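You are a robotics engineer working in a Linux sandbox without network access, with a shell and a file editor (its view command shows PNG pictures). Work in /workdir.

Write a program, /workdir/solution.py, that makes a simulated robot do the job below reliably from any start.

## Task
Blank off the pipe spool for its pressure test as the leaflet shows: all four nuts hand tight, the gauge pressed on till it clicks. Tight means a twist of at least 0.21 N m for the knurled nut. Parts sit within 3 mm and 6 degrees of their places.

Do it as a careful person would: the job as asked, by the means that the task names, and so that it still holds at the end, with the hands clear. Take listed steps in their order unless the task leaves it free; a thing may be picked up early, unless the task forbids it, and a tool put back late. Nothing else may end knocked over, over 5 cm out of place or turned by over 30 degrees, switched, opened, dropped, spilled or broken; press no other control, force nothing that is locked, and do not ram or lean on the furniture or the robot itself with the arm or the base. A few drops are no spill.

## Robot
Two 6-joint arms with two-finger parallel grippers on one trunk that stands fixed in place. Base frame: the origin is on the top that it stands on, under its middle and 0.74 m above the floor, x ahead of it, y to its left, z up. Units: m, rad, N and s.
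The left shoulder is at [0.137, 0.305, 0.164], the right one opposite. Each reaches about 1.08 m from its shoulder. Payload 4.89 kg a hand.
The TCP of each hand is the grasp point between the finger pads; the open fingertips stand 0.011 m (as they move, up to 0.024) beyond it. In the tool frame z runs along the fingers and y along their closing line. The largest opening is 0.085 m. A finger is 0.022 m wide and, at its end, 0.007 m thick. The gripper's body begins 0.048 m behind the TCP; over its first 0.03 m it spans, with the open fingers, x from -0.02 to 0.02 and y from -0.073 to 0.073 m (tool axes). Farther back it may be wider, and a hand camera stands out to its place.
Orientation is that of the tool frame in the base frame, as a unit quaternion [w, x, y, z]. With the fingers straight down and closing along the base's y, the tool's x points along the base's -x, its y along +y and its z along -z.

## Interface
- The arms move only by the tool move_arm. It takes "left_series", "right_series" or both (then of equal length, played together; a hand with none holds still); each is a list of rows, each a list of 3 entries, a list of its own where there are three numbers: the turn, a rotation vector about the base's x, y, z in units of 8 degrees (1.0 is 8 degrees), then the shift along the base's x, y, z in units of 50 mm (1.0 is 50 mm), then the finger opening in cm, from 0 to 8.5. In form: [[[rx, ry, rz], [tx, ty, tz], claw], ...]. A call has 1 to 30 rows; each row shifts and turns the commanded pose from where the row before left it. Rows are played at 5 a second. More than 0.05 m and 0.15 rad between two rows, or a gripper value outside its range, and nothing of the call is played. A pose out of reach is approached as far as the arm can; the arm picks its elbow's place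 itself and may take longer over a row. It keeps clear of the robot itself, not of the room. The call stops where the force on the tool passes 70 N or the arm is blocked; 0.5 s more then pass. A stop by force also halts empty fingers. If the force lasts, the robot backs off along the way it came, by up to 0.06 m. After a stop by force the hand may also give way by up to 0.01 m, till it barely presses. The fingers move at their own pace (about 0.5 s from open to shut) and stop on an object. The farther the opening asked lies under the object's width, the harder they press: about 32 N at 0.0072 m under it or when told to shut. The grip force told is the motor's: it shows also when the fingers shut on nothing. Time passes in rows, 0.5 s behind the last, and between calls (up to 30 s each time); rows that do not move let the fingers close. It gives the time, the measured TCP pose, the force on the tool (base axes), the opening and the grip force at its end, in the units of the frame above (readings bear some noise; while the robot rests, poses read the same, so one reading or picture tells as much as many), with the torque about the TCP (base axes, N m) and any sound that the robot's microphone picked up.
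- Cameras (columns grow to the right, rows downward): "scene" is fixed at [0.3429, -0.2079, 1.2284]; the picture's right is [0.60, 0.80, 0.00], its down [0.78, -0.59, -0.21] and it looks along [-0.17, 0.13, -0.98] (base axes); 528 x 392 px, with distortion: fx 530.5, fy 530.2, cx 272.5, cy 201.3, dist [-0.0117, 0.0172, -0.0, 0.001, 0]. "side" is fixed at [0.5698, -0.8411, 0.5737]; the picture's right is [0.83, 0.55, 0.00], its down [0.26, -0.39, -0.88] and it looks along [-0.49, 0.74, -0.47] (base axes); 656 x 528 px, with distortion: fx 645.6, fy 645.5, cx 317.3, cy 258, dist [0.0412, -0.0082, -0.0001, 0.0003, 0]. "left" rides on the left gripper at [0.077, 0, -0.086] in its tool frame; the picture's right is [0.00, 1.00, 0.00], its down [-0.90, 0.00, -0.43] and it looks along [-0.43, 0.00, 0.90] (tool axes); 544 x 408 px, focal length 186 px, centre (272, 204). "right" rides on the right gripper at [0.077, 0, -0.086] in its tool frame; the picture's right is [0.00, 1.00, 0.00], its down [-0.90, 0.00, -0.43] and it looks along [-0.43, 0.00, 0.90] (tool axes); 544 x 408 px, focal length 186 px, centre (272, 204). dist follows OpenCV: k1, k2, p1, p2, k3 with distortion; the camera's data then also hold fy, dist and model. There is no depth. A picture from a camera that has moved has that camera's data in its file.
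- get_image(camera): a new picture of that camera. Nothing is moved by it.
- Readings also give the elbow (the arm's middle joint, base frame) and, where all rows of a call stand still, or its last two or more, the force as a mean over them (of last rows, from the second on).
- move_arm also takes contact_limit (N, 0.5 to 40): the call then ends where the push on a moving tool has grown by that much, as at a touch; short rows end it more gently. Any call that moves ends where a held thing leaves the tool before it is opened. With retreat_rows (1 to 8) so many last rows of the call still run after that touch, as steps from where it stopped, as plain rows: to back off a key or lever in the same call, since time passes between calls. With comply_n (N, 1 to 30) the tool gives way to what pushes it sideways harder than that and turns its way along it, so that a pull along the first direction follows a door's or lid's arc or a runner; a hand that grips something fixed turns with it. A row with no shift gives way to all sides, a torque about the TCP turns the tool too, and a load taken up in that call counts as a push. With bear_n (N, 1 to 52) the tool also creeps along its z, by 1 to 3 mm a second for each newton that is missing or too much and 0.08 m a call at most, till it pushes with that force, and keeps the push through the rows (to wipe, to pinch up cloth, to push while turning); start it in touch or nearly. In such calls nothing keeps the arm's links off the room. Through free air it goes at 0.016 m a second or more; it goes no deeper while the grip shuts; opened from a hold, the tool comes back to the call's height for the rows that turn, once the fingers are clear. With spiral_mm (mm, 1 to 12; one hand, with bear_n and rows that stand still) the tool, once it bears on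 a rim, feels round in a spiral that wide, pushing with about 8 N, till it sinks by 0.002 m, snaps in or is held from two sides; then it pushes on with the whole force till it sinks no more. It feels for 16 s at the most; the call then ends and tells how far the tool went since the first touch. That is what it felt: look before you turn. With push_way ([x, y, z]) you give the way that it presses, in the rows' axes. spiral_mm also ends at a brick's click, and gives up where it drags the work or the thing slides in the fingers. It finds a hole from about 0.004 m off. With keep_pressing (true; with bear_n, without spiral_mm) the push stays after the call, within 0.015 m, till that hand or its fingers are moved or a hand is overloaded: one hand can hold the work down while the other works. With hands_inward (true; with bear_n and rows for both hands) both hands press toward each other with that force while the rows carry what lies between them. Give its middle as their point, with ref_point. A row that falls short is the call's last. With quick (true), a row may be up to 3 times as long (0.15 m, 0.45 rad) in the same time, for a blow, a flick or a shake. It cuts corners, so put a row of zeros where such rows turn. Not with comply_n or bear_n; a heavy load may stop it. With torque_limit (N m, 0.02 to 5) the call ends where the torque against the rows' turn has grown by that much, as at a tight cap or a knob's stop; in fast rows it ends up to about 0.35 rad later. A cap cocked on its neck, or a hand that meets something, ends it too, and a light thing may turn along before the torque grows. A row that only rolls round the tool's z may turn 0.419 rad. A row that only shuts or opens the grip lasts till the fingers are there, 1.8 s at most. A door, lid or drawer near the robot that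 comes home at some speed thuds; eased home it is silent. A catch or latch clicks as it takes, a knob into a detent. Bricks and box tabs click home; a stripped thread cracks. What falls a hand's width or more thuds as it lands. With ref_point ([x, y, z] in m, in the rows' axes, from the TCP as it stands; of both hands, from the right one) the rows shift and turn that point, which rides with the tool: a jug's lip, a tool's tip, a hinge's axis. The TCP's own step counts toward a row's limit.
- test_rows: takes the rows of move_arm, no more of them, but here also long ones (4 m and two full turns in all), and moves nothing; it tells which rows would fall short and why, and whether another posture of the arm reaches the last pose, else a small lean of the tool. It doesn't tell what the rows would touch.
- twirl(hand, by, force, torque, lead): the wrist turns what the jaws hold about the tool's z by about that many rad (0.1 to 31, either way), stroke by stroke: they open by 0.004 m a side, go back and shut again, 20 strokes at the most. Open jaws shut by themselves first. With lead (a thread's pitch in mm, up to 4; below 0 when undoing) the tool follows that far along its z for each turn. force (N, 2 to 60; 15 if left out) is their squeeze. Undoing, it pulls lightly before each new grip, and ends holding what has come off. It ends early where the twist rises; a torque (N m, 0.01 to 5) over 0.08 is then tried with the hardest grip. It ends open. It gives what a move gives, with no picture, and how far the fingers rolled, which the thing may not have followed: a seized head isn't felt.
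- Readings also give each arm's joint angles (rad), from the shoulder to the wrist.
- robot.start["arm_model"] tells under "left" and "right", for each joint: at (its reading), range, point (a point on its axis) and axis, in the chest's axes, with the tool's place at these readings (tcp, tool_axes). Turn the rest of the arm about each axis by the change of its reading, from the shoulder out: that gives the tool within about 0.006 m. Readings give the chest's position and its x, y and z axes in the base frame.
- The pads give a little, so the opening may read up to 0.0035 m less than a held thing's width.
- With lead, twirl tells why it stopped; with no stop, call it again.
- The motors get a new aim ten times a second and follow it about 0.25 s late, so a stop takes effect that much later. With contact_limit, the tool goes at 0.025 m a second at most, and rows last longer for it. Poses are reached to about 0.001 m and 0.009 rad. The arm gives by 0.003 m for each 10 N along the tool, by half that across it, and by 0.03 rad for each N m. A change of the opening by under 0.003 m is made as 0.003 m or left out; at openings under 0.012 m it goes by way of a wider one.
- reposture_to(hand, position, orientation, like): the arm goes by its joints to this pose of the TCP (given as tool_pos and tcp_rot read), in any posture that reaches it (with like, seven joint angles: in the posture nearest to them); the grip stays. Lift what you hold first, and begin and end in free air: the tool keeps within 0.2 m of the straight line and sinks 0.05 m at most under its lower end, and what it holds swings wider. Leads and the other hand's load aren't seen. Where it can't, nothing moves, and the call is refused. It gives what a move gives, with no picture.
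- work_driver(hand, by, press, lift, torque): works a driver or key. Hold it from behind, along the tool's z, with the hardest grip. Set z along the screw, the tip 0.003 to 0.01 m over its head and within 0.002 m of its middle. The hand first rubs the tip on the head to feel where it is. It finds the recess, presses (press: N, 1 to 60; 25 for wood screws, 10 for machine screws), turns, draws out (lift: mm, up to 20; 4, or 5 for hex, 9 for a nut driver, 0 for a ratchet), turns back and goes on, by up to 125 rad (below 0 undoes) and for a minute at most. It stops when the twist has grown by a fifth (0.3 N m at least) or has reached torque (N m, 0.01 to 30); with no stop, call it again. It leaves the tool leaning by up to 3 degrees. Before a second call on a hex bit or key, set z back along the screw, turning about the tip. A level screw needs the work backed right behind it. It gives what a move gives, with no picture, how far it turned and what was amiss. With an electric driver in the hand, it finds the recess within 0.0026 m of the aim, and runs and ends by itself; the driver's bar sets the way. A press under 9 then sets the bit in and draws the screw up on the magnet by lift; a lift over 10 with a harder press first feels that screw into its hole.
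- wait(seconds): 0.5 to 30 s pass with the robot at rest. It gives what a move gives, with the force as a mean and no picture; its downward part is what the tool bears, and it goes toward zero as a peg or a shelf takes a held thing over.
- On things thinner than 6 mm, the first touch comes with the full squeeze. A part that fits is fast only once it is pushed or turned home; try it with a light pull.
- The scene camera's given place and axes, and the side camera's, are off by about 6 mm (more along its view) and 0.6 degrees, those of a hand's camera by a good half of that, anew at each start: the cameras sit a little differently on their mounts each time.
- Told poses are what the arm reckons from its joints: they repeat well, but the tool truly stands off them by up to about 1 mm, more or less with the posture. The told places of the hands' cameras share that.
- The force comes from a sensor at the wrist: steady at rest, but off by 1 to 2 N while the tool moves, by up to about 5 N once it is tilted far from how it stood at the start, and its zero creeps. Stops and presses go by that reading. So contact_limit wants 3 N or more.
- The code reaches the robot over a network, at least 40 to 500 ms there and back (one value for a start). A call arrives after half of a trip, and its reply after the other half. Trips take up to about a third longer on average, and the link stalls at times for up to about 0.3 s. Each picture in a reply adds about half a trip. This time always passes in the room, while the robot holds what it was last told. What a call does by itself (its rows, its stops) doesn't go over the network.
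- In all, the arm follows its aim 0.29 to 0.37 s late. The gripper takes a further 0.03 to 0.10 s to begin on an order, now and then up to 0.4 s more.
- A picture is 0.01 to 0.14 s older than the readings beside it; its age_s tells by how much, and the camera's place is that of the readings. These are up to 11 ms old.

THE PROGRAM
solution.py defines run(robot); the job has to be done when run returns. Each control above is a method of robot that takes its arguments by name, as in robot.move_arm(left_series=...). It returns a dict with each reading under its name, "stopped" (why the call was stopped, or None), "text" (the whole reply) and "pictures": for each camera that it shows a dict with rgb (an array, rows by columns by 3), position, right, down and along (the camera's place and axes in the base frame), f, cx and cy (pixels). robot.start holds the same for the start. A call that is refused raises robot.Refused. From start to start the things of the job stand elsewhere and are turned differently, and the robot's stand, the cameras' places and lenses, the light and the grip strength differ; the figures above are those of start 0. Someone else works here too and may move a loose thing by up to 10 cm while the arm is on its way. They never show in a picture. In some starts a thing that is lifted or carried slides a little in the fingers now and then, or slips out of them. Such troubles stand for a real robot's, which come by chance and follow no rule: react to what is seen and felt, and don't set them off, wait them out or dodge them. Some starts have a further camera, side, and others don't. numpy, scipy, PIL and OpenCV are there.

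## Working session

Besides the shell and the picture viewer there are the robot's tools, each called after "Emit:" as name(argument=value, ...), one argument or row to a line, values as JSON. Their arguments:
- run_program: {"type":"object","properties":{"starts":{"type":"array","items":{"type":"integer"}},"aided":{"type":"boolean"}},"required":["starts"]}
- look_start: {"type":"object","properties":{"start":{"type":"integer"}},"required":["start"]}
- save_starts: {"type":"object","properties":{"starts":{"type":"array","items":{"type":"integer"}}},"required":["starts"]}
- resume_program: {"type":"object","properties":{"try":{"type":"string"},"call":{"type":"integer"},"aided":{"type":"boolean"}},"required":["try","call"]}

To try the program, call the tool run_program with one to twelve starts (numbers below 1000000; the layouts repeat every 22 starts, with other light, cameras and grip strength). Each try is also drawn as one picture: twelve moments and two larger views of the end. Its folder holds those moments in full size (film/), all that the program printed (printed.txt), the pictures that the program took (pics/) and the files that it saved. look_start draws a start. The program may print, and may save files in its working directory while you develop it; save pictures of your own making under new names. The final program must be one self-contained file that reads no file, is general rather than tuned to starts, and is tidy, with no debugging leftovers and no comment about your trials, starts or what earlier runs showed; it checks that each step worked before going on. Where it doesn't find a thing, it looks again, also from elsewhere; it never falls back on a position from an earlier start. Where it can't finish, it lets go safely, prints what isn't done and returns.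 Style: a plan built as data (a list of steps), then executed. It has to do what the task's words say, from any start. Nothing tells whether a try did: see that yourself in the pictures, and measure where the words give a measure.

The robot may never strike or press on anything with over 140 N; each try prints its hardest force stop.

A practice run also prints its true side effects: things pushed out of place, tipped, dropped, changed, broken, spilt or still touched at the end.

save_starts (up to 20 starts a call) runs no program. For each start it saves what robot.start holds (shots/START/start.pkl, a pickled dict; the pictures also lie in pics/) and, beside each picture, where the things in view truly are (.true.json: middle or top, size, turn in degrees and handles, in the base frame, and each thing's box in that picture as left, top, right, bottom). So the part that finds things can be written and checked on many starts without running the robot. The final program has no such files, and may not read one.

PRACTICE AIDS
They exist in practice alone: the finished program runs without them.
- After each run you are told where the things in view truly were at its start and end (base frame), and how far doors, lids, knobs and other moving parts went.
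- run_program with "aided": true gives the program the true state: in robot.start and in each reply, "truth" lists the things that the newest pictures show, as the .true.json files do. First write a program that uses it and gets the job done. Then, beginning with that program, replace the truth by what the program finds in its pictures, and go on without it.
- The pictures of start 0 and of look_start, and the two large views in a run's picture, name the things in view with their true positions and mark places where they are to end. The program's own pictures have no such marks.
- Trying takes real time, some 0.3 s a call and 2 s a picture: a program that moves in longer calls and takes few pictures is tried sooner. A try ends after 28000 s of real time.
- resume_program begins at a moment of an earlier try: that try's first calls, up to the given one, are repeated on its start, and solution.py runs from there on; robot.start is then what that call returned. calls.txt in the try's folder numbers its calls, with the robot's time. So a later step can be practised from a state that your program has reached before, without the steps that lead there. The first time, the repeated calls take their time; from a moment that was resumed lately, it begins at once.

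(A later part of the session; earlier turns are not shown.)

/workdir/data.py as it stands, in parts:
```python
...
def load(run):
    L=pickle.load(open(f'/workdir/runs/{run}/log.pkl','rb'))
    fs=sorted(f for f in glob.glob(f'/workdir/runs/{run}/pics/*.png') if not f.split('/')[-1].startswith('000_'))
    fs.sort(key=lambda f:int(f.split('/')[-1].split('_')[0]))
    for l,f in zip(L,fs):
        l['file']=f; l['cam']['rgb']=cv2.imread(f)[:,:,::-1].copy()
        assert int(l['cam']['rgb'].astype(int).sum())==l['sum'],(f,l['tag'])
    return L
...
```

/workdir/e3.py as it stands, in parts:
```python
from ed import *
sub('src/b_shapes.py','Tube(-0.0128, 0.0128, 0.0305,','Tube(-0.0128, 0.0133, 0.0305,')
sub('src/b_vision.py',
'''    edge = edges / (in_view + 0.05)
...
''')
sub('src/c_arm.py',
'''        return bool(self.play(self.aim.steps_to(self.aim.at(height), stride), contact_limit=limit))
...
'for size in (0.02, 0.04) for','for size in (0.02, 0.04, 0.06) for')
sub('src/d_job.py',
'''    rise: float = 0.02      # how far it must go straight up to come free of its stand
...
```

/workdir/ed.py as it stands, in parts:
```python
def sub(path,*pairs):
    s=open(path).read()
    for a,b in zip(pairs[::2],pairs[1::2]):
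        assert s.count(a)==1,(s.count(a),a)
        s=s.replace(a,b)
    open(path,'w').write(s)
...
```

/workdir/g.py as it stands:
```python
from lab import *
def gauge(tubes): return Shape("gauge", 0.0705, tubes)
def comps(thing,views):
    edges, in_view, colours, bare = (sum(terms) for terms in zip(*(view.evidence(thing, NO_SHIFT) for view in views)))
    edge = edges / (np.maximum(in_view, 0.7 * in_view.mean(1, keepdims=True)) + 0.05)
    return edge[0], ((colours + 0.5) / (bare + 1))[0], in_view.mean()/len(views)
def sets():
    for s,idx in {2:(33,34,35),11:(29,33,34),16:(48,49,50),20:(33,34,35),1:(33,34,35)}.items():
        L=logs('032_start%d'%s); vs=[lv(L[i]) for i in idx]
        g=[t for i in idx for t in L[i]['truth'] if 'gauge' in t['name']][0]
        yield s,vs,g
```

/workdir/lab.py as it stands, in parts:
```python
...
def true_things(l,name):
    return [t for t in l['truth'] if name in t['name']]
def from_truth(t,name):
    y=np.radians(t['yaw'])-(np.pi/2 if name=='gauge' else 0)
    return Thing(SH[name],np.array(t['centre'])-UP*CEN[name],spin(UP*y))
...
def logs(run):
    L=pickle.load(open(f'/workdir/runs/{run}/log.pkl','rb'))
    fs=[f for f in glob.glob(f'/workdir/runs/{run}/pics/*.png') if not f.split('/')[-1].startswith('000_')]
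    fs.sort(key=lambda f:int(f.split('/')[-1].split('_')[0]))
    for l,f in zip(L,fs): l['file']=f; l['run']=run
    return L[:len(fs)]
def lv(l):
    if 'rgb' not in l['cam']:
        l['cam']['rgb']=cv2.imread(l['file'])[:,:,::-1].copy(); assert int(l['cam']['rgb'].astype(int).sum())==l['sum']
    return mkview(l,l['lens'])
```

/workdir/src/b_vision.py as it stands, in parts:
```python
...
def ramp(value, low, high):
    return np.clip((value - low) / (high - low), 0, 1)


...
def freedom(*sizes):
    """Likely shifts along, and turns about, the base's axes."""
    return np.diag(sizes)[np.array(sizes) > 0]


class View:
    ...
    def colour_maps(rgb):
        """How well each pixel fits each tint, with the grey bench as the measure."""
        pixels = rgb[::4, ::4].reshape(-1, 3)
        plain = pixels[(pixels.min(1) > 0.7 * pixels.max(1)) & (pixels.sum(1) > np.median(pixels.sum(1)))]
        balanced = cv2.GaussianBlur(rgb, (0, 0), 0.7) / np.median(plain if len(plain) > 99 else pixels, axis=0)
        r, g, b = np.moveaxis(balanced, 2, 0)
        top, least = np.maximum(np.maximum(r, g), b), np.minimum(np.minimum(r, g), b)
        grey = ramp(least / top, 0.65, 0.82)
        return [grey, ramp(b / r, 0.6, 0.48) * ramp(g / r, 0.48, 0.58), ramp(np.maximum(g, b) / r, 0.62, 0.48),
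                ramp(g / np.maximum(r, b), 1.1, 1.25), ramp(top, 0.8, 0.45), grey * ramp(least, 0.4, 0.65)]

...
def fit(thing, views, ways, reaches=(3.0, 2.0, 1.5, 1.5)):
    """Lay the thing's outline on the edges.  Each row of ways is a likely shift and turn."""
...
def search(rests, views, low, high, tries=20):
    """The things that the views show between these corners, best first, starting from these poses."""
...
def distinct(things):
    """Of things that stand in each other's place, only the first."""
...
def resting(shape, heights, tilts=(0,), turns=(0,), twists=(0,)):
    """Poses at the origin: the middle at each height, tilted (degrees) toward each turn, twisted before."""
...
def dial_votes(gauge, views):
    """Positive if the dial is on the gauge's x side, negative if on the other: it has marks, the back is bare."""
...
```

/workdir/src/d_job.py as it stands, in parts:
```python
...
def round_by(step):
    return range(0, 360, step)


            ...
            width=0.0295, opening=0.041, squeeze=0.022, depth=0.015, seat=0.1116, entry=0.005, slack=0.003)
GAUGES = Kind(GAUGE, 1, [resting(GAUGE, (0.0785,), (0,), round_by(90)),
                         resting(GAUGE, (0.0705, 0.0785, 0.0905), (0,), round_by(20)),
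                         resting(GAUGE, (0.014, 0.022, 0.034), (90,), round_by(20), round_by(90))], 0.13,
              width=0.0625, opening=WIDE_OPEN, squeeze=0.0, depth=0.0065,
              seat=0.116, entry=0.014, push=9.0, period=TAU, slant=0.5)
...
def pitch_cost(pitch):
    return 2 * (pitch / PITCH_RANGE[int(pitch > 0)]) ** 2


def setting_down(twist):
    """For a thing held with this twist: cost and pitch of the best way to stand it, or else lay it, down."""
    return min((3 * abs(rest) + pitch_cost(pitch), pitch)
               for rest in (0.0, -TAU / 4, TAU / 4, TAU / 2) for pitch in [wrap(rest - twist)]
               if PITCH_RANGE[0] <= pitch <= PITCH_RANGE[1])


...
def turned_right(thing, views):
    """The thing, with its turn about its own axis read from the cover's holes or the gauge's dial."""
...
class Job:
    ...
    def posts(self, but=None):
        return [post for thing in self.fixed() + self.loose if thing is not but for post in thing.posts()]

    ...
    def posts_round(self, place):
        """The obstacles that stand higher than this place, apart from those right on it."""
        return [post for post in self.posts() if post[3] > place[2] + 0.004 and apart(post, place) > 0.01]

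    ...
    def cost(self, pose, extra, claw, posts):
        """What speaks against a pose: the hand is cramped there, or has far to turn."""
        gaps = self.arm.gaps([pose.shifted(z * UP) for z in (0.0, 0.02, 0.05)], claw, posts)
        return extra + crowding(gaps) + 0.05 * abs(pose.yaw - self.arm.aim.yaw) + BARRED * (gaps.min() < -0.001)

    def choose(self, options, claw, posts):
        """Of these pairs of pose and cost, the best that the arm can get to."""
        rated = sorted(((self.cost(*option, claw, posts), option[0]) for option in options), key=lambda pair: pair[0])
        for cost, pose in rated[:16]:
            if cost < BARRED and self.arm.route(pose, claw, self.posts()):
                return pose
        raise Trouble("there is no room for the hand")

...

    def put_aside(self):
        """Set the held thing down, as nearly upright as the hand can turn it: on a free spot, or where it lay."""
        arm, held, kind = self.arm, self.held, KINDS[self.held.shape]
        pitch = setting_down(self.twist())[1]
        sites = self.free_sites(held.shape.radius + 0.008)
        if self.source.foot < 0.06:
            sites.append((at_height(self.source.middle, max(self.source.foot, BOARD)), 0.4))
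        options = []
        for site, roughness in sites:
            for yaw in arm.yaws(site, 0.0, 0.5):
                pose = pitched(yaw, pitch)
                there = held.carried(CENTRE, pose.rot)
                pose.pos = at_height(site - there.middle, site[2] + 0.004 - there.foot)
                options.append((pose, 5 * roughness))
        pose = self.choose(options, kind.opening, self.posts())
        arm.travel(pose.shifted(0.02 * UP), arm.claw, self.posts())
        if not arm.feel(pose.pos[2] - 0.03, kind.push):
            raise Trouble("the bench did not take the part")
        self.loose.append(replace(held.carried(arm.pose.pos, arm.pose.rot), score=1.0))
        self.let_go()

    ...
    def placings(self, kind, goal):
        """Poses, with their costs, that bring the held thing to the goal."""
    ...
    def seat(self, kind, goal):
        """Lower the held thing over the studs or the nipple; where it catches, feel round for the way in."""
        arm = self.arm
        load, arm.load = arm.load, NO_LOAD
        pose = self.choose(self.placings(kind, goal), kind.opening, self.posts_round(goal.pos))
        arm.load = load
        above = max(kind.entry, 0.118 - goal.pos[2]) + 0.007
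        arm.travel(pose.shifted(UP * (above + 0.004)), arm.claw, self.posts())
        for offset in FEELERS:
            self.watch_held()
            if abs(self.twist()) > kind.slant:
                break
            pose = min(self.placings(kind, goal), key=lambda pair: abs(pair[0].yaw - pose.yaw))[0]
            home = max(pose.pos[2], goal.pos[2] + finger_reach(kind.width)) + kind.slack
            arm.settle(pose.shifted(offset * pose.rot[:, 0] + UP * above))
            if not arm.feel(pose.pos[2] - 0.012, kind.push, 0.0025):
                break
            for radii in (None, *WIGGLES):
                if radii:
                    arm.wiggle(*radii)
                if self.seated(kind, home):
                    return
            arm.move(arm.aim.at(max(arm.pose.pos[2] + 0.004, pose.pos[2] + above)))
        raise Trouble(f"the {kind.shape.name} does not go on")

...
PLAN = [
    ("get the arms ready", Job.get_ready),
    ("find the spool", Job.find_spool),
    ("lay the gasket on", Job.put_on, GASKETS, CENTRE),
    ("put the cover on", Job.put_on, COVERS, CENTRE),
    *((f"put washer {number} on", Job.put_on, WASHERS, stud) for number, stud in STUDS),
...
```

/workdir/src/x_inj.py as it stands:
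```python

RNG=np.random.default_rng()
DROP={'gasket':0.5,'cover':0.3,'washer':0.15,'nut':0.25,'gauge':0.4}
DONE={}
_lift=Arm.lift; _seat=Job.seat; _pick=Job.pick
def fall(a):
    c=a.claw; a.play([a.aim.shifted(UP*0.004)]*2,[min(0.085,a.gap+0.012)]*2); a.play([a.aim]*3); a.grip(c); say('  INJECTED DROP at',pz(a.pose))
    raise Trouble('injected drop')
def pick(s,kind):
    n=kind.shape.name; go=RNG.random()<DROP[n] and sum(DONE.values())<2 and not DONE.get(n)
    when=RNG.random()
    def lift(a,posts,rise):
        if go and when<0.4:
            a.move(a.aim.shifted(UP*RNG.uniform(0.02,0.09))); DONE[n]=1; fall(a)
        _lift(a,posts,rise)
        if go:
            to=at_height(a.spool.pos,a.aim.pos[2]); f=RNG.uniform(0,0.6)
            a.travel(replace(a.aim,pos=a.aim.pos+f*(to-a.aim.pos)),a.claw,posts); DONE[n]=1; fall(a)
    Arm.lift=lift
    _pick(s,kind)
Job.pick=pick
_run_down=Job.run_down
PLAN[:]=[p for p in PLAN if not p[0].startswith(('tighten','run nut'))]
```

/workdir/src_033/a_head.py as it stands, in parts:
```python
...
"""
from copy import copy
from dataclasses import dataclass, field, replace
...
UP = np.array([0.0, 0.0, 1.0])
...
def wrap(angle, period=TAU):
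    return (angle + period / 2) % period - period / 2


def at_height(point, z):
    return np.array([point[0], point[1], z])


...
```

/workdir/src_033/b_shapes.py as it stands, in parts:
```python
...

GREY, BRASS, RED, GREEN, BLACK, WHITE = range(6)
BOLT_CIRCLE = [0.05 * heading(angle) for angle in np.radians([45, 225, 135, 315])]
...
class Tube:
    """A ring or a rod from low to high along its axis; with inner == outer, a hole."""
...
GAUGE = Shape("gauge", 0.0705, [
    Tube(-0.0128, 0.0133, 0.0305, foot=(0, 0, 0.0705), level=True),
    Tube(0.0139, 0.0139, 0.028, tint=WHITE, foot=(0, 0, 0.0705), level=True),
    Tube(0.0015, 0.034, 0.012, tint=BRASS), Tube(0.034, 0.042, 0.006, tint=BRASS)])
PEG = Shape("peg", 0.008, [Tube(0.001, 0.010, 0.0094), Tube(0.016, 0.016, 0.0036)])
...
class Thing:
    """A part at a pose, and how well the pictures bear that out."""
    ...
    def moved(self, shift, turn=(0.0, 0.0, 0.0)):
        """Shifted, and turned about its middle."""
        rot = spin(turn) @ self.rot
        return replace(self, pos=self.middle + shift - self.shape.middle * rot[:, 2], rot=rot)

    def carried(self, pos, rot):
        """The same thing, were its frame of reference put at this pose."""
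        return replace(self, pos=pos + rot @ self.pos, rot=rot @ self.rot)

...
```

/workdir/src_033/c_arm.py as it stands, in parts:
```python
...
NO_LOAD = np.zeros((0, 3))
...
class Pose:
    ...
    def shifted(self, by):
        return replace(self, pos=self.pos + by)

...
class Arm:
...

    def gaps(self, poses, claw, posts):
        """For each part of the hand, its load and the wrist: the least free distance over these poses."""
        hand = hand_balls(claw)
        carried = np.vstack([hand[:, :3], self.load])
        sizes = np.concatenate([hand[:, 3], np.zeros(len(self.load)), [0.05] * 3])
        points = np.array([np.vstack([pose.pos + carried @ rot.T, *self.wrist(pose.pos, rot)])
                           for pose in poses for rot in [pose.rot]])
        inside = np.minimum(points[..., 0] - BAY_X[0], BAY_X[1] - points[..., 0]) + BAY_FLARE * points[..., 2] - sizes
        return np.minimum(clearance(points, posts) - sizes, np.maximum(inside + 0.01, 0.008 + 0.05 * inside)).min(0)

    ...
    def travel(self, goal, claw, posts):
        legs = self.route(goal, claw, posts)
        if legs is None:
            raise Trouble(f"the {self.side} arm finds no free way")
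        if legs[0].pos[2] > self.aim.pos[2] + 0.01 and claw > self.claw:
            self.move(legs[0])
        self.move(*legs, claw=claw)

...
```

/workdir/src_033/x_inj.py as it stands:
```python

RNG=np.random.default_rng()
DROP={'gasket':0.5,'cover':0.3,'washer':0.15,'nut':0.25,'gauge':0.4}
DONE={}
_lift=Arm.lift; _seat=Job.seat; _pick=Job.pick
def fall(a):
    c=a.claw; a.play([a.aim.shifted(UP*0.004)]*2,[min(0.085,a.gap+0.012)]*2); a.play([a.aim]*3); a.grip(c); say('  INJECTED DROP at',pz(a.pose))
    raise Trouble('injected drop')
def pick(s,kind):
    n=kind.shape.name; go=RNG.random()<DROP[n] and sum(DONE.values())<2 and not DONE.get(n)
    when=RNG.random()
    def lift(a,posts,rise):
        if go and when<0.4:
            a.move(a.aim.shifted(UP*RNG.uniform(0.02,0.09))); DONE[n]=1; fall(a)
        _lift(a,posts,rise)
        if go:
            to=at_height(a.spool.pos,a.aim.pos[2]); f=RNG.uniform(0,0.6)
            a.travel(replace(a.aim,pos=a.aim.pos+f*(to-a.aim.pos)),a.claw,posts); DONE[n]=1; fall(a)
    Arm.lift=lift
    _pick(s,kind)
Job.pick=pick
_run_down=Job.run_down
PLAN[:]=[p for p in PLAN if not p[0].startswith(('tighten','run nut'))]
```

View /workdir/v/a.png

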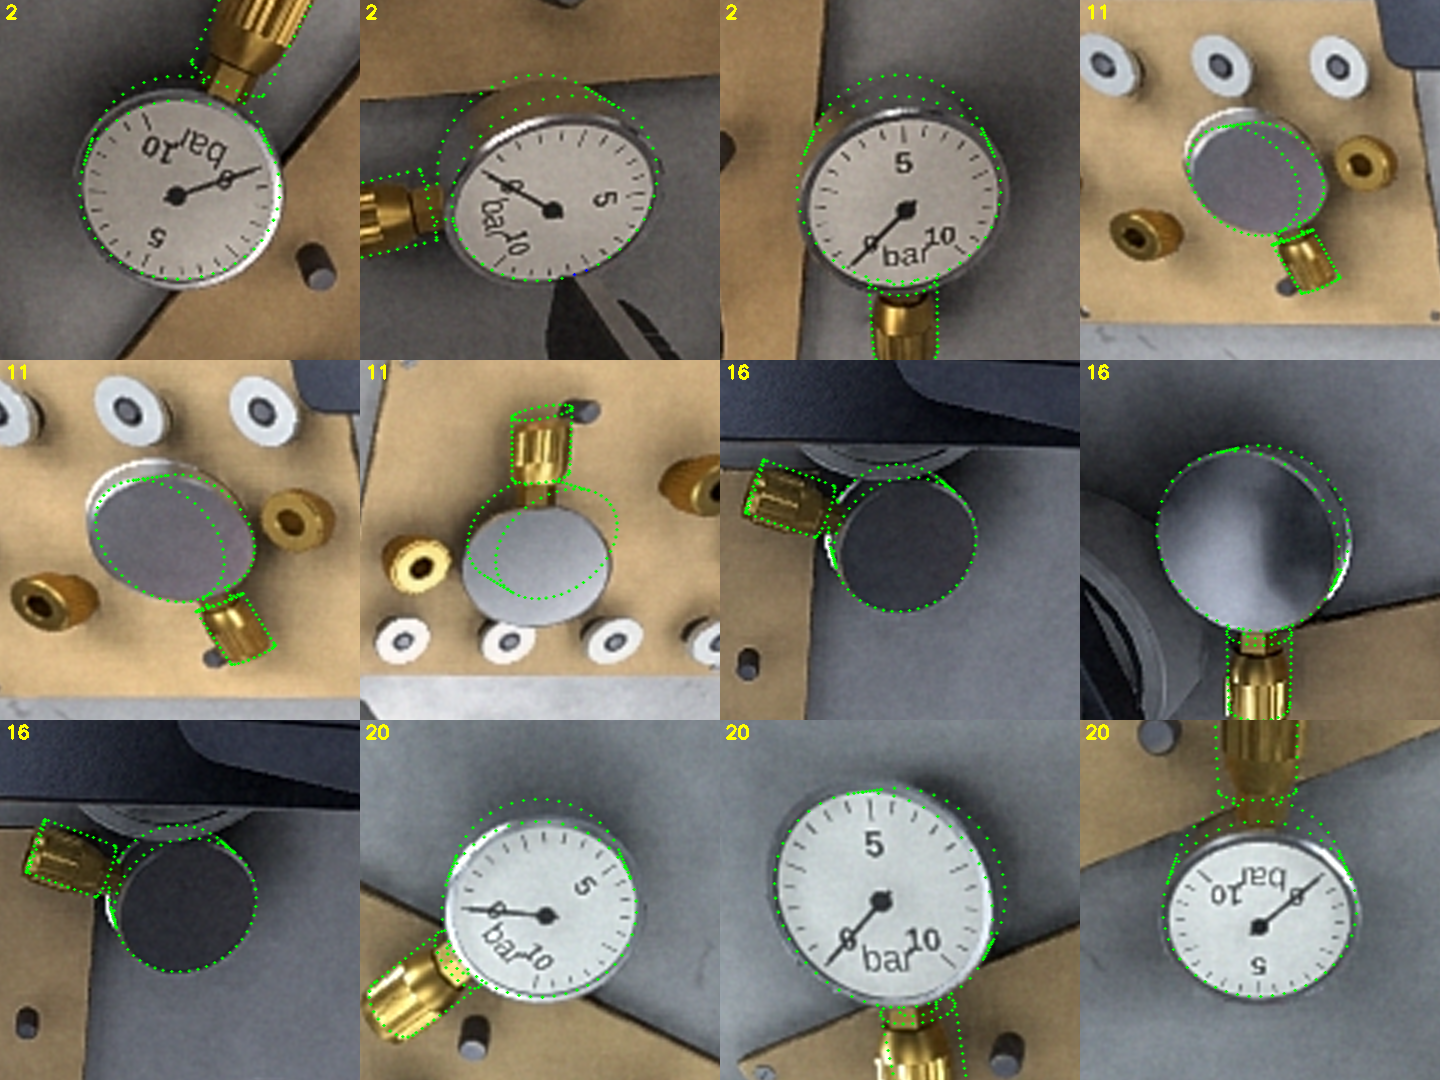

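```bash
cd /workdir; cat >> g.py <<'E'
def upright(runs):
    for run in runs:
        L=logs(run)
        idx=[i for i,l in enumerate(L) if l['tag'].startswith('set the gauge') and l['gap']>0.07 and l['pos'][2]<0.215]
        idx=[i for i in idx if true_things(L[i],'gauge') and true_things(L[i],'gauge')[0]['centre'][2]<0.1][:3]
        if len(idx)<3: continue
        g=true_things(L[idx[0]],'gauge')[0]
        yield run,[lv(L[i]) for i in idx],g
E
cat > e.py <<'E'
from g import *
LY={s:(p,r) for s,p,r in pickle.load(open('lying.pkl','rb'))}
C=[]
for s,vs,g in sets():
    if s==11: continue
    p,r=LY[s]; t=Thing(GAUGE,p,r)
    t=t.moved(0.0,np.cross(t.axis,UP)*np.radians(90-g['tilt'])); t=t.moved(np.array(g['centre'])-(t.pos+0.051*t.axis))
    C.append(('L%d'%s,vs,t.pos,t.rot))
for run,vs,g in upright(['033_start%d'%s for s in (44,45,47,49,52,55)]):
    t=from_truth(g,'gauge'); C.append((run[-2:],vs,t.pos,t.rot))
def model(p):
    lo,hi,R,s0,s1,sr,n0,n1,nr=p
    return gauge([Tube(lo,hi,R,foot=(0,0,0.0705),level=True),Tube(s0,s1,sr,tint=BRASS),Tube(n0,n1,nr,tint=BRASS)])
def ev(G,show=False):
    S=[fit(Thing(G,p,r),vs,freedom(.0007,.0007,.0007,.01,.01,.05),(2.0,1.5)) for _,vs,p,r in C]
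    if show: print(np.array([x.score for x in S]), [np.round(1000*(x.pos-c[2]),1).tolist() for x,c in zip(S,C)])
    return np.mean([x.score for x in S])
print(ev(GAUGE,True))
p=np.array([-0.0128,0.0133,0.0305,0.0015,0.024,0.0118,0.032,0.040,0.0065]); best=ev(model(p),True); print(best)
steps=np.array([1,1,.6,1.5,2,.5,1.5,1.5,.6])*1e-3
t0=time.time()
for rnd in range(3):
    for k in range(9):
        for sg in (1,-1):
            q=p.copy(); q[k]+=sg*steps[k]; e=ev(model(q))
            if e>best: p,best=q,e; break
        if time.time()-t0>480: break
    print(rnd,best,p*1000,flush=True); steps*=0.7
ev(model(p),True)
E
timeout 570 python e.py
```

```text
[0.09 0.16 0.14 0.15 0.28 0.25 0.26 0.21 0.21 0.25] [[0.6, -0.2, -0.0], [-0.1, -0.2, 0.2], [0.0, 0.5, 0.5], [-0.1, 0.6, -0.7], [-0.7, -0.1, 0.9], [0.6, -0.0, 0.9], [-0.1, -0.6, 0.5], [1.0, 0.9, 0.6], [1.4, 0.8, 0.2], [0.7, 0.3, 1.0]]
0.20126718514301084
[0.1  0.21 0.17 0.2  0.32 0.26 0.22 0.23 0.23 0.27] [[0.5, 0.0, -0.2], [-0.0, -0.0, -0.1], [0.2, 0.7, 0.7], [0.0, 1.0, -0.6], [-0.5, 0.0, 0.7], [0.4, -0.1, 0.7], [0.3, -0.5, -0.1], [1.1, 1.0, 0.5], [1.5, 0.7, 0.1], [0.5, 0.2, 0.6]]
0.2200938264465672
0 0.2527850166563409 [-13.8  14.3  29.9   3.   22.   11.3  30.5  41.5   7.1]
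1 0.2628569031332191 [-13.8   14.3   30.32   3.    23.4   11.3   30.5   41.5    7.1 ]
2 0.2641060515953136 [-13.8   14.3   30.32   3.    23.4   11.05  30.5   41.5    6.81]
[0.16 0.22 0.22 0.23 0.32 0.3  0.32 0.27 0.28 0.33] [[-0.0, -0.1, 0.8], [-0.2, -0.6, -0.8], [0.4, 1.5, 0.2], [0.0, 0.8, -0.1], [-0.3, 0.5, -0.0], [0.1, -0.5, 0.1], [0.9, -0.3, 0.3], [0.3, 0.8, -0.1], [0.7, 0.6, -0.3], [-0.2, -0.1, -0.2]]
```

```bash
cd /workdir; cat > e.py <<'E'
from ed import *
sub('src/b_shapes.py','''    Tube(-0.0128, 0.0133, 0.0305, foot=(0, 0, 0.0705), level=True),
    Tube(0.0139, 0.0139, 0.028, tint=WHITE, foot=(0, 0, 0.0705), level=True),
    Tube(0.0015, 0.034, 0.012, tint=BRASS), Tube(0.034, 0.042, 0.006, tint=BRASS)])''',
'''    Tube(-0.014, 0.014, 0.0303, foot=(0, 0, 0.0705), level=True),
    Tube(0.0025, 0.0235, 0.0112, tint=BRASS), Tube(0.0305, 0.0415, 0.007, tint=BRASS)])''',
'GREY, BRASS, RED, GREEN, BLACK, WHITE = range(6)','GREY, BRASS, RED, GREEN, BLACK = range(5)')
sub('src/b_vision.py','''        grey = ramp(least / top, 0.65, 0.82)
        return [grey, ramp(b / r, 0.6, 0.48) * ramp(g / r, 0.48, 0.58), ramp(np.maximum(g, b) / r, 0.62, 0.48),
                ramp(g / np.maximum(r, b), 1.1, 1.25), ramp(top, 0.8, 0.45), grey * ramp(least, 0.4, 0.65)]''',
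'''        return {GREY: ramp(least / top, 0.65, 0.82), BRASS: ramp(b / r, 0.6, 0.48) * ramp(g / r, 0.48, 0.58),
                RED: ramp(np.maximum(g, b) / r, 0.62, 0.48), GREEN: ramp(g / np.maximum(r, b), 1.1, 1.25),
                BLACK: ramp(top, 0.8, 0.45)}''')
sub('src/d_job.py','''[resting(GAUGE, (0.0785,), (0,), round_by(90)),
                         resting(GAUGE, (0.0705, 0.0785, 0.0905), (0,), round_by(20)),
                         resting(GAUGE, (0.014, 0.022, 0.034), (90,), round_by(20), round_by(90))], 0.13,''',
'''[resting(GAUGE, (0.0785,), (0,), (0, 90)),
                         resting(GAUGE, (0.0705, 0.0785, 0.0905), (0,), range(0, 180, 20)),
                         resting(GAUGE, (0.014, 0.022), (90,), round_by(20))
                         + resting(GAUGE, (0.034,), (90,), round_by(20), (45, 90, 135))], 0.13,''',
'min((3 * abs(rest) + pitch_cost(pitch), pitch)','min((10 * abs(rest) + pitch_cost(pitch), pitch)',
'''    def put_aside(self):''','''    def regrip_cost(self, kind, thing, posts):
        """What would speak against taking the thing up again so as to right it, if it lay there."""
        if thing.tilt < 0.1:
            return 0.0
        grips = sorted(self.grips(kind, thing), key=lambda pair: pair[1])[:4]
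        with self.arm.unladen():
            return min(40.0, *(self.cost(*grip, kind.opening, posts) for grip in grips))

    def put_aside(self):''',
'''        options = []
        for site, roughness in sites:''','''        options, posts = [], self.posts()
        for site, roughness in sites:''',
'''                options.append((pose, 5 * roughness))
        pose = self.choose(options, kind.opening, self.posts())
        arm.travel(pose.shifted(0.02 * UP), arm.claw, self.posts())''',
'''                regrip = self.regrip_cost(kind, held.carried(pose.pos, pose.rot), posts)
                options.append((pose, 5 * roughness + regrip))
        pose = self.choose(options, kind.opening, posts)
        arm.travel(pose.shifted(0.02 * UP), arm.claw, posts)''',
'''        load, arm.load = arm.load, NO_LOAD
        pose = self.choose(self.placings(kind, goal), kind.opening, self.posts_round(goal.pos))
        arm.load = load
''','''        with arm.unladen():
            pose = self.choose(self.placings(kind, goal), kind.opening, self.posts_round(goal.pos))
''')
sub('src/c_arm.py','''    def gaps(self, poses''','''    @contextmanager
    def unladen(self):
        """Reckon for a while as if the hand were empty."""
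        load, self.load = self.load, NO_LOAD
        try:
            yield
        finally:
            self.load = load

    def gaps(self, poses''')
sub('src/a_head.py','from copy import copy','from contextlib import contextmanager\nfrom copy import copy')
E
python e.py; cat > e.py <<'E'
from g import *
runs=['033_start%d'%s for s in range(44,56)]+sorted(r for r in os.listdir('runs') if r.startswith('022_'))
for run,vs,g in upright(runs):
    c=at_height(g['centre'],0); f=[]
    t=time.time()
    for rests in GAUGES.rests: f+=search(rests,vs,c-[.04,.04,0],c+[.04,.04,0],8+len(rests)//4)
    f=distinct(sorted(f,key=lambda t:-t.score))[0]; v=dial_votes(f,vs); f=turned_right(f,vs)
    print(run,round(f.score,2),np.round(1000*(f.pos+0.051*f.axis-g['centre']),1),'tilt %.0f'%np.degrees(f.tilt),'yaw err %.1f'%np.degrees(wrap(f.yaw-np.radians(g['yaw']-90))),v,'%.0fs'%(time.time()-t),flush=True)
E
timeout 570 python e.py
```

```text
033_start44 0.33 [-0.2  0.3  0. ] tilt 0 yaw err -0.2 2 3s
033_start45 0.3 [-0.1 -0.5  0.1] tilt 0 yaw err 0.1 -3 4s
033_start46 0.29 [ 0.2 -0.2 -0.1] tilt 0 yaw err 0.6 2 4s
033_start47 0.34 [ 1.  -0.5  0. ] tilt 0 yaw err -0.5 2 4s
033_start48 0.32 [-0.7  0.2  0. ] tilt 0 yaw err 0.5 3 4s
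033_start49 0.26 [0.5 1.2 0.1] tilt 0 yaw err 0.4 -3 4s
033_start50 0.31 [ 0.6  0.6 -0.1] tilt 0 yaw err 0.2 2 4s
033_start52 0.3 [ 0.8  0.7 -0.2] tilt 0 yaw err 0.4 -3 4s
033_start53 0.27 [ 0.2 -0.4 -0. ] tilt 0 yaw err 0.1 -3 4s
033_start54 0.34 [-0.2 -0.2 -0.1] tilt 0 yaw err 0.6 -3 4s
033_start55 0.33 [-0.2 -0.1 -0. ] tilt 0 yaw err 0.2 -3 4s
022_start0 0.32 [ 0.1  0.6 -0. ] tilt 0 yaw err -0.7 2 3s
022_start13 0.29 [ 0.  -0.5  0.1] tilt 0 yaw err 0.2 -2 4s
022_start14 0.33 [-0.1 -0.   0.1] tilt 0 yaw err 0.0 2 4s
022_start15 0.28 [ 0.4 -1.  -0.1] tilt 0 yaw err 0.7 -3 4s
022_start16 0.29 [-1.1 -0.4  0. ] tilt 0 yaw err -0.3 2 3s
022_start17 0.3 [-0.5 -0.4 -0. ] tilt 0 yaw err 0.5 -3 4s
022_start18 0.29 [-0.3 -0.4 -0.2] tilt 0 yaw err 0.2 -3 4s
022_start19 0.32 [-0.1  1.3  0. ] tilt 0 yaw err -0.1 2 3s
022_start5 0.3 [-0.9  0.2 -0. ] tilt 0 yaw err 0.5 -3 4s
022_start7 0.33 [0.4 0.3 0.1] tilt 0 yaw err 0.2 2 3s
022_start9 0.3 [-0.  -0.3  0.1] tilt 0 yaw err 0.4 -2 4s
```

```bash
cd /workdir; cat > src/x_g.py <<'E'

DROP.update(gasket=0,cover=0,washer=0,nut=1,gauge=1)
PLAN[:]=[p for p in PLAN if not any(w in p[0] for w in ('2','3','4'))]
ATTEMPTS=5
E
./mk.sh x_dev.py x_inj.py x_g.py
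```

```text
1610 ../solution.py
```

Emit:
run_program(
  starts=[1,2,3,5,7,11,13,20],
  aided=true,
)

```text
start 1: the program ran to its end; ended at 943 s after 467 calls; force stops 0; side effects: none; picture: runs/034_start1/film.png
truly, at the start (base frame, m): fibre gasket middle [0.215, 0.29, 0.018], turned -90.0 degrees; test cover middle [0.044, 0.244, 0.023], turned -63.0 degrees; thick washer middle [0.073, -0.087, 0.021], turned -90.0 degrees; thick washer middle [0.073, -0.148, 0.021], turned -92.0 degrees; thick washer middle [0.073, -0.211, 0.021], turned -90.0 degrees; thick washer middle [0.073, -0.273, 0.021], turned -90.0 degrees; knurled nut middle [0.139, -0.092, 0.02], turned -90.0 degrees; knurled nut middle [0.148, -0.141, 0.02], turned -101.0 degrees; knurled nut middle [0.135, -0.211, 0.02], turned -69.0 degrees; knurled nut middle [0.137, -0.267, 0.02], turned -100.0 degrees; pressure gauge middle [0.199, -0.15, 0.059], turned -90.0 degrees; leaflet middle [0.424, -0.036, 0.133], turned -101.0 degrees
truly, at the end (base frame, m): fibre gasket middle [0.151, 0.081, 0.083], turned -90.0 degrees; test cover middle [0.15, 0.081, 0.107], turned -90.0 degrees; thick washer middle [0.185, 0.116, 0.099], turned 61.0 degrees; thick washer middle [0.073, -0.148, 0.021], turned -92.0 degrees; thick washer middle [0.073, -0.211, 0.021], turned -90.0 degrees; thick washer middle [0.073, -0.273, 0.021], turned -90.0 degrees; knurled nut middle [0.152, -0.031, 0.015], turned -91.0 degrees; knurled nut middle [0.185, 0.115, 0.123], turned 130.0 degrees; knurled nut middle [0.135, -0.211, 0.02], turned -69.0 degrees; knurled nut middle [0.137, -0.267, 0.02], turned -100.0 degrees; pressure gauge middle [0.15, 0.081, 0.165], turned -90.0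 degrees; leaflet middle [0.467, -0.033, 0.133], turned -91.0 degrees
put nut 1 on: injected drop
set the gauge on: injected drop
set the gauge on: the hand met something on its way down to the gauge
Done.

start 2: the program ran to its end; ended at 604 s after 418 calls; force stops 0; side effects: none; picture: runs/034_start2/film.png
truly, at the start (base frame, m): fibre gasket middle [0.089, -0.286, 0.018], turned 90.0 degrees; test cover middle [0.255, -0.262, 0.023], turned 118.0 degrees; thick washer middle [0.227, 0.087, 0.021], turned 90.0 degrees; thick washer middle [0.227, 0.149, 0.021], turned 90.0 degrees; thick washer middle [0.186, 0.218, 0.011], turned 111.0 degrees; thick washer middle [0.227, 0.273, 0.021], turned 90.0 degrees; knurled nut middle [0.147, 0.102, 0.02], turned 89.0 degrees; knurled nut middle [0.161, 0.165, 0.02], turned 90.0 degrees; knurled nut middle [0.127, 0.223, 0.02], turned 89.0 degrees; knurled nut middle [0.15, 0.271, 0.02], turned 86.0 degrees; pressure gauge middle [0.101, 0.15, 0.059], turned 90.0 degrees
truly, at the end (base frame, m): fibre gasket middle [0.151, -0.08, 0.083], turned 90.0 degrees; test cover middle [0.151, -0.08, 0.107], turned 90.0 degrees; thick washer middle [0.186, -0.045, 0.099], turned 36.0 degrees; thick washer middle [0.227, 0.149, 0.021], turned 90.0 degrees; thick washer middle [0.186, 0.218, 0.011], turned 111.0 degrees; thick washer middle [0.227, 0.273, 0.021], turned 90.0 degrees; knurled nut middle [0.147, 0.101, 0.02], turned 87.0 degrees; knurled nut middle [0.185, -0.045, 0.123], turned 148.0 degrees; knurled nut middle [0.127, 0.223, 0.02], turned 89.0 degrees; knurled nut middle [0.15, 0.271, 0.02], turned 86.0 degrees; pressure gauge middle [0.099, 0.019, 0.02], turned 96.0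 degrees; leaflet middle [-0.192, -0.017, 0.133], turned 83.0 degrees
put nut 1 on: injected drop
put nut 1 on: the nut does not go on
set the gauge on: injected drop
set the gauge on: there is no room for the hand
set the gauge on: there is no room for the hand
set the gauge on: there is no room for the hand
set the gauge on: there is no room for the hand
Not done: set the gauge on; press the gauge home

start 3: the program ran to its end; ended at 865 s after 433 calls; force stops 0; side effects: none; picture: runs/034_start3/film.png
truly, at the start (base frame, m): fibre gasket middle [0.085, -0.29, 0.018], turned 90.0 degrees; test cover middle [0.281, -0.211, 0.023], turned 83.0 degrees; thick washer middle [0.227, 0.087, 0.021], turned 90.0 degrees; thick washer middle [0.205, 0.152, 0.016], turned 90.0 degrees; thick washer middle [0.227, 0.211, 0.021], turned 90.0 degrees; thick washer middle [0.2, 0.27, 0.011], turned 97.0 degrees; knurled nut middle [0.154, 0.095, 0.02], turned 101.0 degrees; knurled nut middle [0.151, 0.163, 0.02], turned 95.0 degrees; knurled nut middle [0.113, 0.255, 0.02], turned 72.0 degrees; knurled nut middle [0.164, 0.221, 0.02], turned 95.0 degrees; pressure gauge middle [0.101, 0.15, 0.059], turned 90.0 degrees
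truly, at the end (base frame, m): fibre gasket middle [0.15, -0.079, 0.083], turned 89.0 degrees; test cover middle [0.283, -0.216, 0.023], turned -42.0 degrees; thick washer middle [0.227, 0.087, 0.021], turned 90.0 degrees; thick washer middle [0.205, 0.152, 0.016], turned 90.0 degrees; thick washer middle [0.227, 0.211, 0.021], turned 90.0 degrees; thick washer middle [0.2, 0.27, 0.011], turned 97.0 degrees; knurled nut middle [0.154, 0.095, 0.02], turned 101.0 degrees; knurled nut middle [0.151, 0.163, 0.02], turned 95.0 degrees; knurled nut middle [0.113, 0.255, 0.02], turned 72.0 degrees; knurled nut middle [0.164, 0.221, 0.02], turned 95.0 degrees; pressure gauge middle [0.101, 0.15, 0.059], turned 90.0 degrees
put the cover on: the cover does not go on
put the cover on: the cover does not go on
put the cover on: the cover does not go on
put the cover on: the cover does not go on
put the cover on: the cover does not go on
Not done: put the cover on; put washer 1 on; put nut 1 on; see which way the gauge is to face; set the gauge on; press the gauge home

start 5: the program ran to its end; ended at 1587 s after 591 calls; force stops 0; side effects: none; picture: runs/034_start5/film.png
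truly, at the start (base frame, m): fibre gasket middle [0.219, 0.296, 0.018], turned -91.0 degrees; test cover middle [0.024, 0.289, 0.023], turned -95.0 degrees; thick washer middle [0.073, -0.087, 0.021], turned -90.0 degrees; thick washer middle [0.073, -0.149, 0.021], turned -90.0 degrees; thick washer middle [0.073, -0.211, 0.021], turned -90.0 degrees; knurled nut middle [0.132, -0.094, 0.02], turned -88.0 degrees; knurled nut middle [0.153, -0.161, 0.02], turned -85.0 degrees; knurled nut middle [0.147, -0.223, 0.02], turned -78.0 degrees; knurled nut middle [0.133, -0.273, 0.02], turned -90.0 degrees; pressure gauge middle [0.199, -0.15, 0.059], turned -90.0 degrees; leaflet middle [0.419, 0.118, 0.133], turned -87.0 degrees
truly, at the end (base frame, m): fibre gasket middle [0.149, 0.078, 0.083], turned -90.0 degrees; test cover middle [0.15, 0.081, 0.107], turned -90.0 degrees; thick washer middle [0.186, 0.116, 0.099], turned -7.0 degrees; thick washer middle [0.073, -0.149, 0.021], turned -90.0 degrees; thick washer middle [0.073, -0.211, 0.021], turned -90.0 degrees; thick washer middle [0.073, -0.273, 0.021], turned -90.0 degrees; knurled nut middle [0.185, 0.116, 0.123], turned -49.0 degrees; knurled nut middle [0.174, -0.106, 0.02], turned -75.0 degrees; knurled nut middle [0.147, -0.223, 0.02], turned -78.0 degrees; knurled nut middle [0.133, -0.273, 0.02], turned -90.0 degrees; pressure gauge middle [0.324, -0.006, 0.042], turned -154.0 degrees; leaflet middle [0.425, 0.12, 0.133], turned -86.0 degrees
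put nut 1 on: injected drop
set the gauge on: injected drop
set the gauge on: no loose gauge is in view
set the gauge on: the gauge is not where it was
set the gauge on: no loose gauge is in view
set the gauge on: no loose gauge is in view
Not done: set the gauge on; press the gauge home

start 7: the program ran to its end; ended at 1709 s after 662 calls; force stops 0; side effects: none; picture: runs/034_start7/film.png
truly, at the start (base frame, m): fibre gasket middle [0.035, -0.297, 0.018], turned 93.0 degrees; test cover middle [0.205, -0.217, 0.023], turned 104.0 degrees; thick washer middle [0.177, 0.087, 0.021], turned 90.0 degrees; thick washer middle [0.177, 0.149, 0.021], turned 90.0 degrees; thick washer middle [0.152, 0.211, 0.011], turned 88.0 degrees; thick washer middle [0.177, 0.273, 0.021], turned 90.0 degrees; knurled nut middle [0.106, 0.103, 0.02], turned 91.0 degrees; knurled nut middle [0.127, 0.162, 0.02], turned 79.0 degrees; knurled nut middle [0.057, 0.228, 0.02], turned 90.0 degrees; knurled nut middle [0.129, 0.259, 0.02], turned 88.0 degrees; pressure gauge middle [0.051, 0.15, 0.059], turned 90.0 degrees
truly, at the end (base frame, m): fibre gasket middle [0.1, -0.079, 0.083], turned 84.0 degrees; test cover middle [0.1, -0.08, 0.107], turned 180.0 degrees; thick washer middle [0.136, -0.045, 0.099], turned -14.0 degrees; thick washer middle [0.177, 0.149, 0.021], turned 90.0 degrees; thick washer middle [0.152, 0.211, 0.011], turned 88.0 degrees; thick washer middle [0.177, 0.273, 0.021], turned 90.0 degrees; knurled nut middle [0.125, 0.117, 0.023], turned 129.0 degrees; knurled nut middle [0.135, -0.045, 0.123], turned 162.0 degrees; knurled nut middle [0.057, 0.228, 0.02], turned 90.0 degrees; knurled nut middle [0.129, 0.259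, 0.02], turned 88.0 degrees; pressure gauge middle [-0.078, 0.112, 0.026], turned 154.0 degrees; leaflet middle [-0.18, -0.051, 0.133], turned 92.0 degrees
lay the gasket on: the left arm was held up: stopped in row 8 (left hand): the held thing left the tool; the commanded pose is now the measured one
put nut 1 on: injected drop
set the gauge on: the right arm was held up: stopped in row 4 (right hand): the held thing left the tool; the commanded pose is now the measured one
set the gauge on: injected drop
set the gauge on: no loose gauge is in view
set the gauge on: no loose gauge is in view
set the gauge on: no loose gauge is in view
Not done: set the gauge on; press the gauge home

start 11: the program ran to its end; ended at 618 s after 403 calls; force stops 0; side effects: none; picture: runs/034_start11/film.png
truly, at the start (base frame, m): fibre gasket middle [0.218, 0.289, 0.018], turned -85.0 degrees; test cover middle [0.051, 0.218, 0.023], turned -81.0 degrees; thick washer middle [0.073, -0.087, 0.021], turned -90.0 degrees; thick washer middle [0.073, -0.149, 0.021], turned -90.0 degrees; thick washer middle [0.073, -0.211, 0.021], turned -90.0 degrees; thick washer middle [0.073, -0.273, 0.021], turned -90.0 degrees; knurled nut middle [0.126, -0.091, 0.02], turned -84.0 degrees; knurled nut middle [0.128, -0.164, 0.02], turned -94.0 degrees; knurled nut middle [0.164, -0.222, 0.02], turned -67.0 degrees; knurled nut middle [0.133, -0.273, 0.02], turned -90.0 degrees; pressure gauge middle [0.199, -0.15, 0.059], turned -90.0 degrees; leaflet middle [0.395, 0.149, 0.133], turned -89.0 degrees
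truly, at the end (base frame, m): fibre gasket middle [0.15, 0.079, 0.083], turned -84.0 degrees; test cover middle [0.15, 0.08, 0.107], turned -90.0 degrees; thick washer middle [0.186, 0.116, 0.099], turned -16.0 degrees; thick washer middle [0.073, -0.149, 0.021], turned -90.0 degrees; thick washer middle [0.073, -0.211, 0.021], turned -90.0 degrees; thick washer middle [0.073, -0.273, 0.021], turned -90.0 degrees; knurled nut middle [0.185, 0.115, 0.123], turned 78.0 degrees; knurled nut middle [0.128, -0.164, 0.02], turned -94.0 degrees; knurled nut middle [0.164, -0.222, 0.02], turned -67.0 degrees; knurled nut middle [0.133, -0.273, 0.02], turned -90.0 degrees; pressure gauge middle [0.15, 0.08, 0.165], turned -91.0 degrees; leaflet middle [0.396, 0.149, 0.133], turned -89.0 degrees
put nut 1 on: injected drop
set the gauge on: injected drop
Done.

start 13: the program ran to its end; ended at 1951 s after 657 calls; force stops 0; side effects: none; picture: runs/034_start13/film.png
truly, at the start (base frame, m): fibre gasket middle [0.22, 0.293, 0.018], turned -92.0 degrees; test cover middle [0.001, 0.221, 0.023], turned -108.0 degrees; thick washer middle [0.073, -0.087, 0.021], turned -90.0 degrees; thick washer middle [0.073, -0.149, 0.021], turned -90.0 degrees; thick washer middle [0.074, -0.212, 0.021], turned -87.0 degrees; thick washer middle [0.073, -0.273, 0.021], turned -90.0 degrees; knurled nut middle [0.13, -0.089, 0.02], turned -95.0 degrees; knurled nut middle [0.141, -0.164, 0.02], turned -95.0 degrees; knurled nut middle [0.186, -0.242, 0.02], turned -73.0 degrees; knurled nut middle [0.133, -0.24, 0.02], turned -88.0 degrees; pressure gauge middle [0.199, -0.15, 0.059], turned -90.0 degrees; leaflet middle [0.432, 0.193, 0.133], turned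 -93.0 degrees
truly, at the end (base frame, m): fibre gasket middle [0.151, 0.079, 0.083], turned -96.0 degrees; test cover middle [0.15, 0.079, 0.107], turned -90.0 degrees; thick washer middle [0.185, 0.115, 0.099], turned -16.0 degrees; thick washer middle [0.073, -0.149, 0.021], turned -90.0 degrees; thick washer middle [0.074, -0.212, 0.021], turned -87.0 degrees; thick washer middle [0.073, -0.273, 0.021], turned -90.0 degrees; knurled nut middle [0.185, 0.115, 0.123], turned 90.0 degrees; knurled nut middle [0.141, -0.164, 0.02], turned -95.0 degrees; knurled nut middle [0.186, -0.242, 0.02], turned -73.0 degrees; knurled nut middle [0.133, -0.24, 0.02], turned -88.0 degrees; pressure gauge middle [0.241, -0.079, 0.028], turned -169.0 degrees
put the cover on: the cover does not go on
put nut 1 on: injected drop
set the gauge on: injected drop
set the gauge on: no loose gauge is in view
set the gauge on: no loose gauge is in view
set the gauge on: no loose gauge is in view
set the gauge on: the gauge is not where it was
Not done: set the gauge on; press the gauge home

start 20: the program ran to its end; ended at 669 s after 384 calls; force stops 0; side effects: none; picture: runs/034_start20/film.png
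truly, at the start (base frame, m): fibre gasket middle [0.215, 0.293, 0.018], turned -97.0 degrees; test cover middle [0.028, 0.191, 0.023], turned -73.0 degrees; thick washer middle [0.073, -0.087, 0.021], turned -90.0 degrees; thick washer middle [0.073, -0.149, 0.021], turned -90.0 degrees; thick washer middle [0.073, -0.211, 0.021], turned -90.0 degrees; thick washer middle [0.073, -0.273, 0.021], turned -90.0 degrees; knurled nut middle [0.127, -0.097, 0.02], turned -87.0 degrees; knurled nut middle [0.147, -0.146, 0.02], turned -93.0 degrees; knurled nut middle [0.19, -0.229, 0.02], turned -72.0 degrees; knurled nut middle [0.122, -0.243, 0.02], turned -87.0 degrees; pressure gauge middle [0.199, -0.15, 0.059], turned -90.0 degrees; leaflet middle [0.43, 0.178, 0.133], turned -85.0 degrees
truly, at the end (base frame, m): fibre gasket middle [0.15, 0.079, 0.083], turned -99.0 degrees; test cover middle [0.15, 0.081, 0.107], turned -90.0 degrees; thick washer middle [0.185, 0.116, 0.099], turned -7.0 degrees; thick washer middle [0.071, -0.149, 0.021], turned -115.0 degrees; thick washer middle [0.073, -0.211, 0.021], turned -90.0 degrees; thick washer middle [0.073, -0.273, 0.021], turned -90.0 degrees; knurled nut middle [0.128, -0.096, 0.02], turned -78.0 degrees; knurled nut middle [0.185, 0.115, 0.123], turned 156.0 degrees; knurled nut middle [0.19, -0.229, 0.02], turned -72.0 degrees; knurled nut middle [0.122, -0.243, 0.02], turned -87.0 degrees; pressure gauge middle [0.138, -0.151, 0.022], turned -86.0 degrees
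put nut 1 on: injected drop
set the gauge on: injected drop
set the gauge on: there is no room for the hand
set the gauge on: there is no room for the hand
set the gauge on: there is no room for the hand
set the gauge on: there is no room for the hand
Not done: set the gauge on; press the gauge home
```

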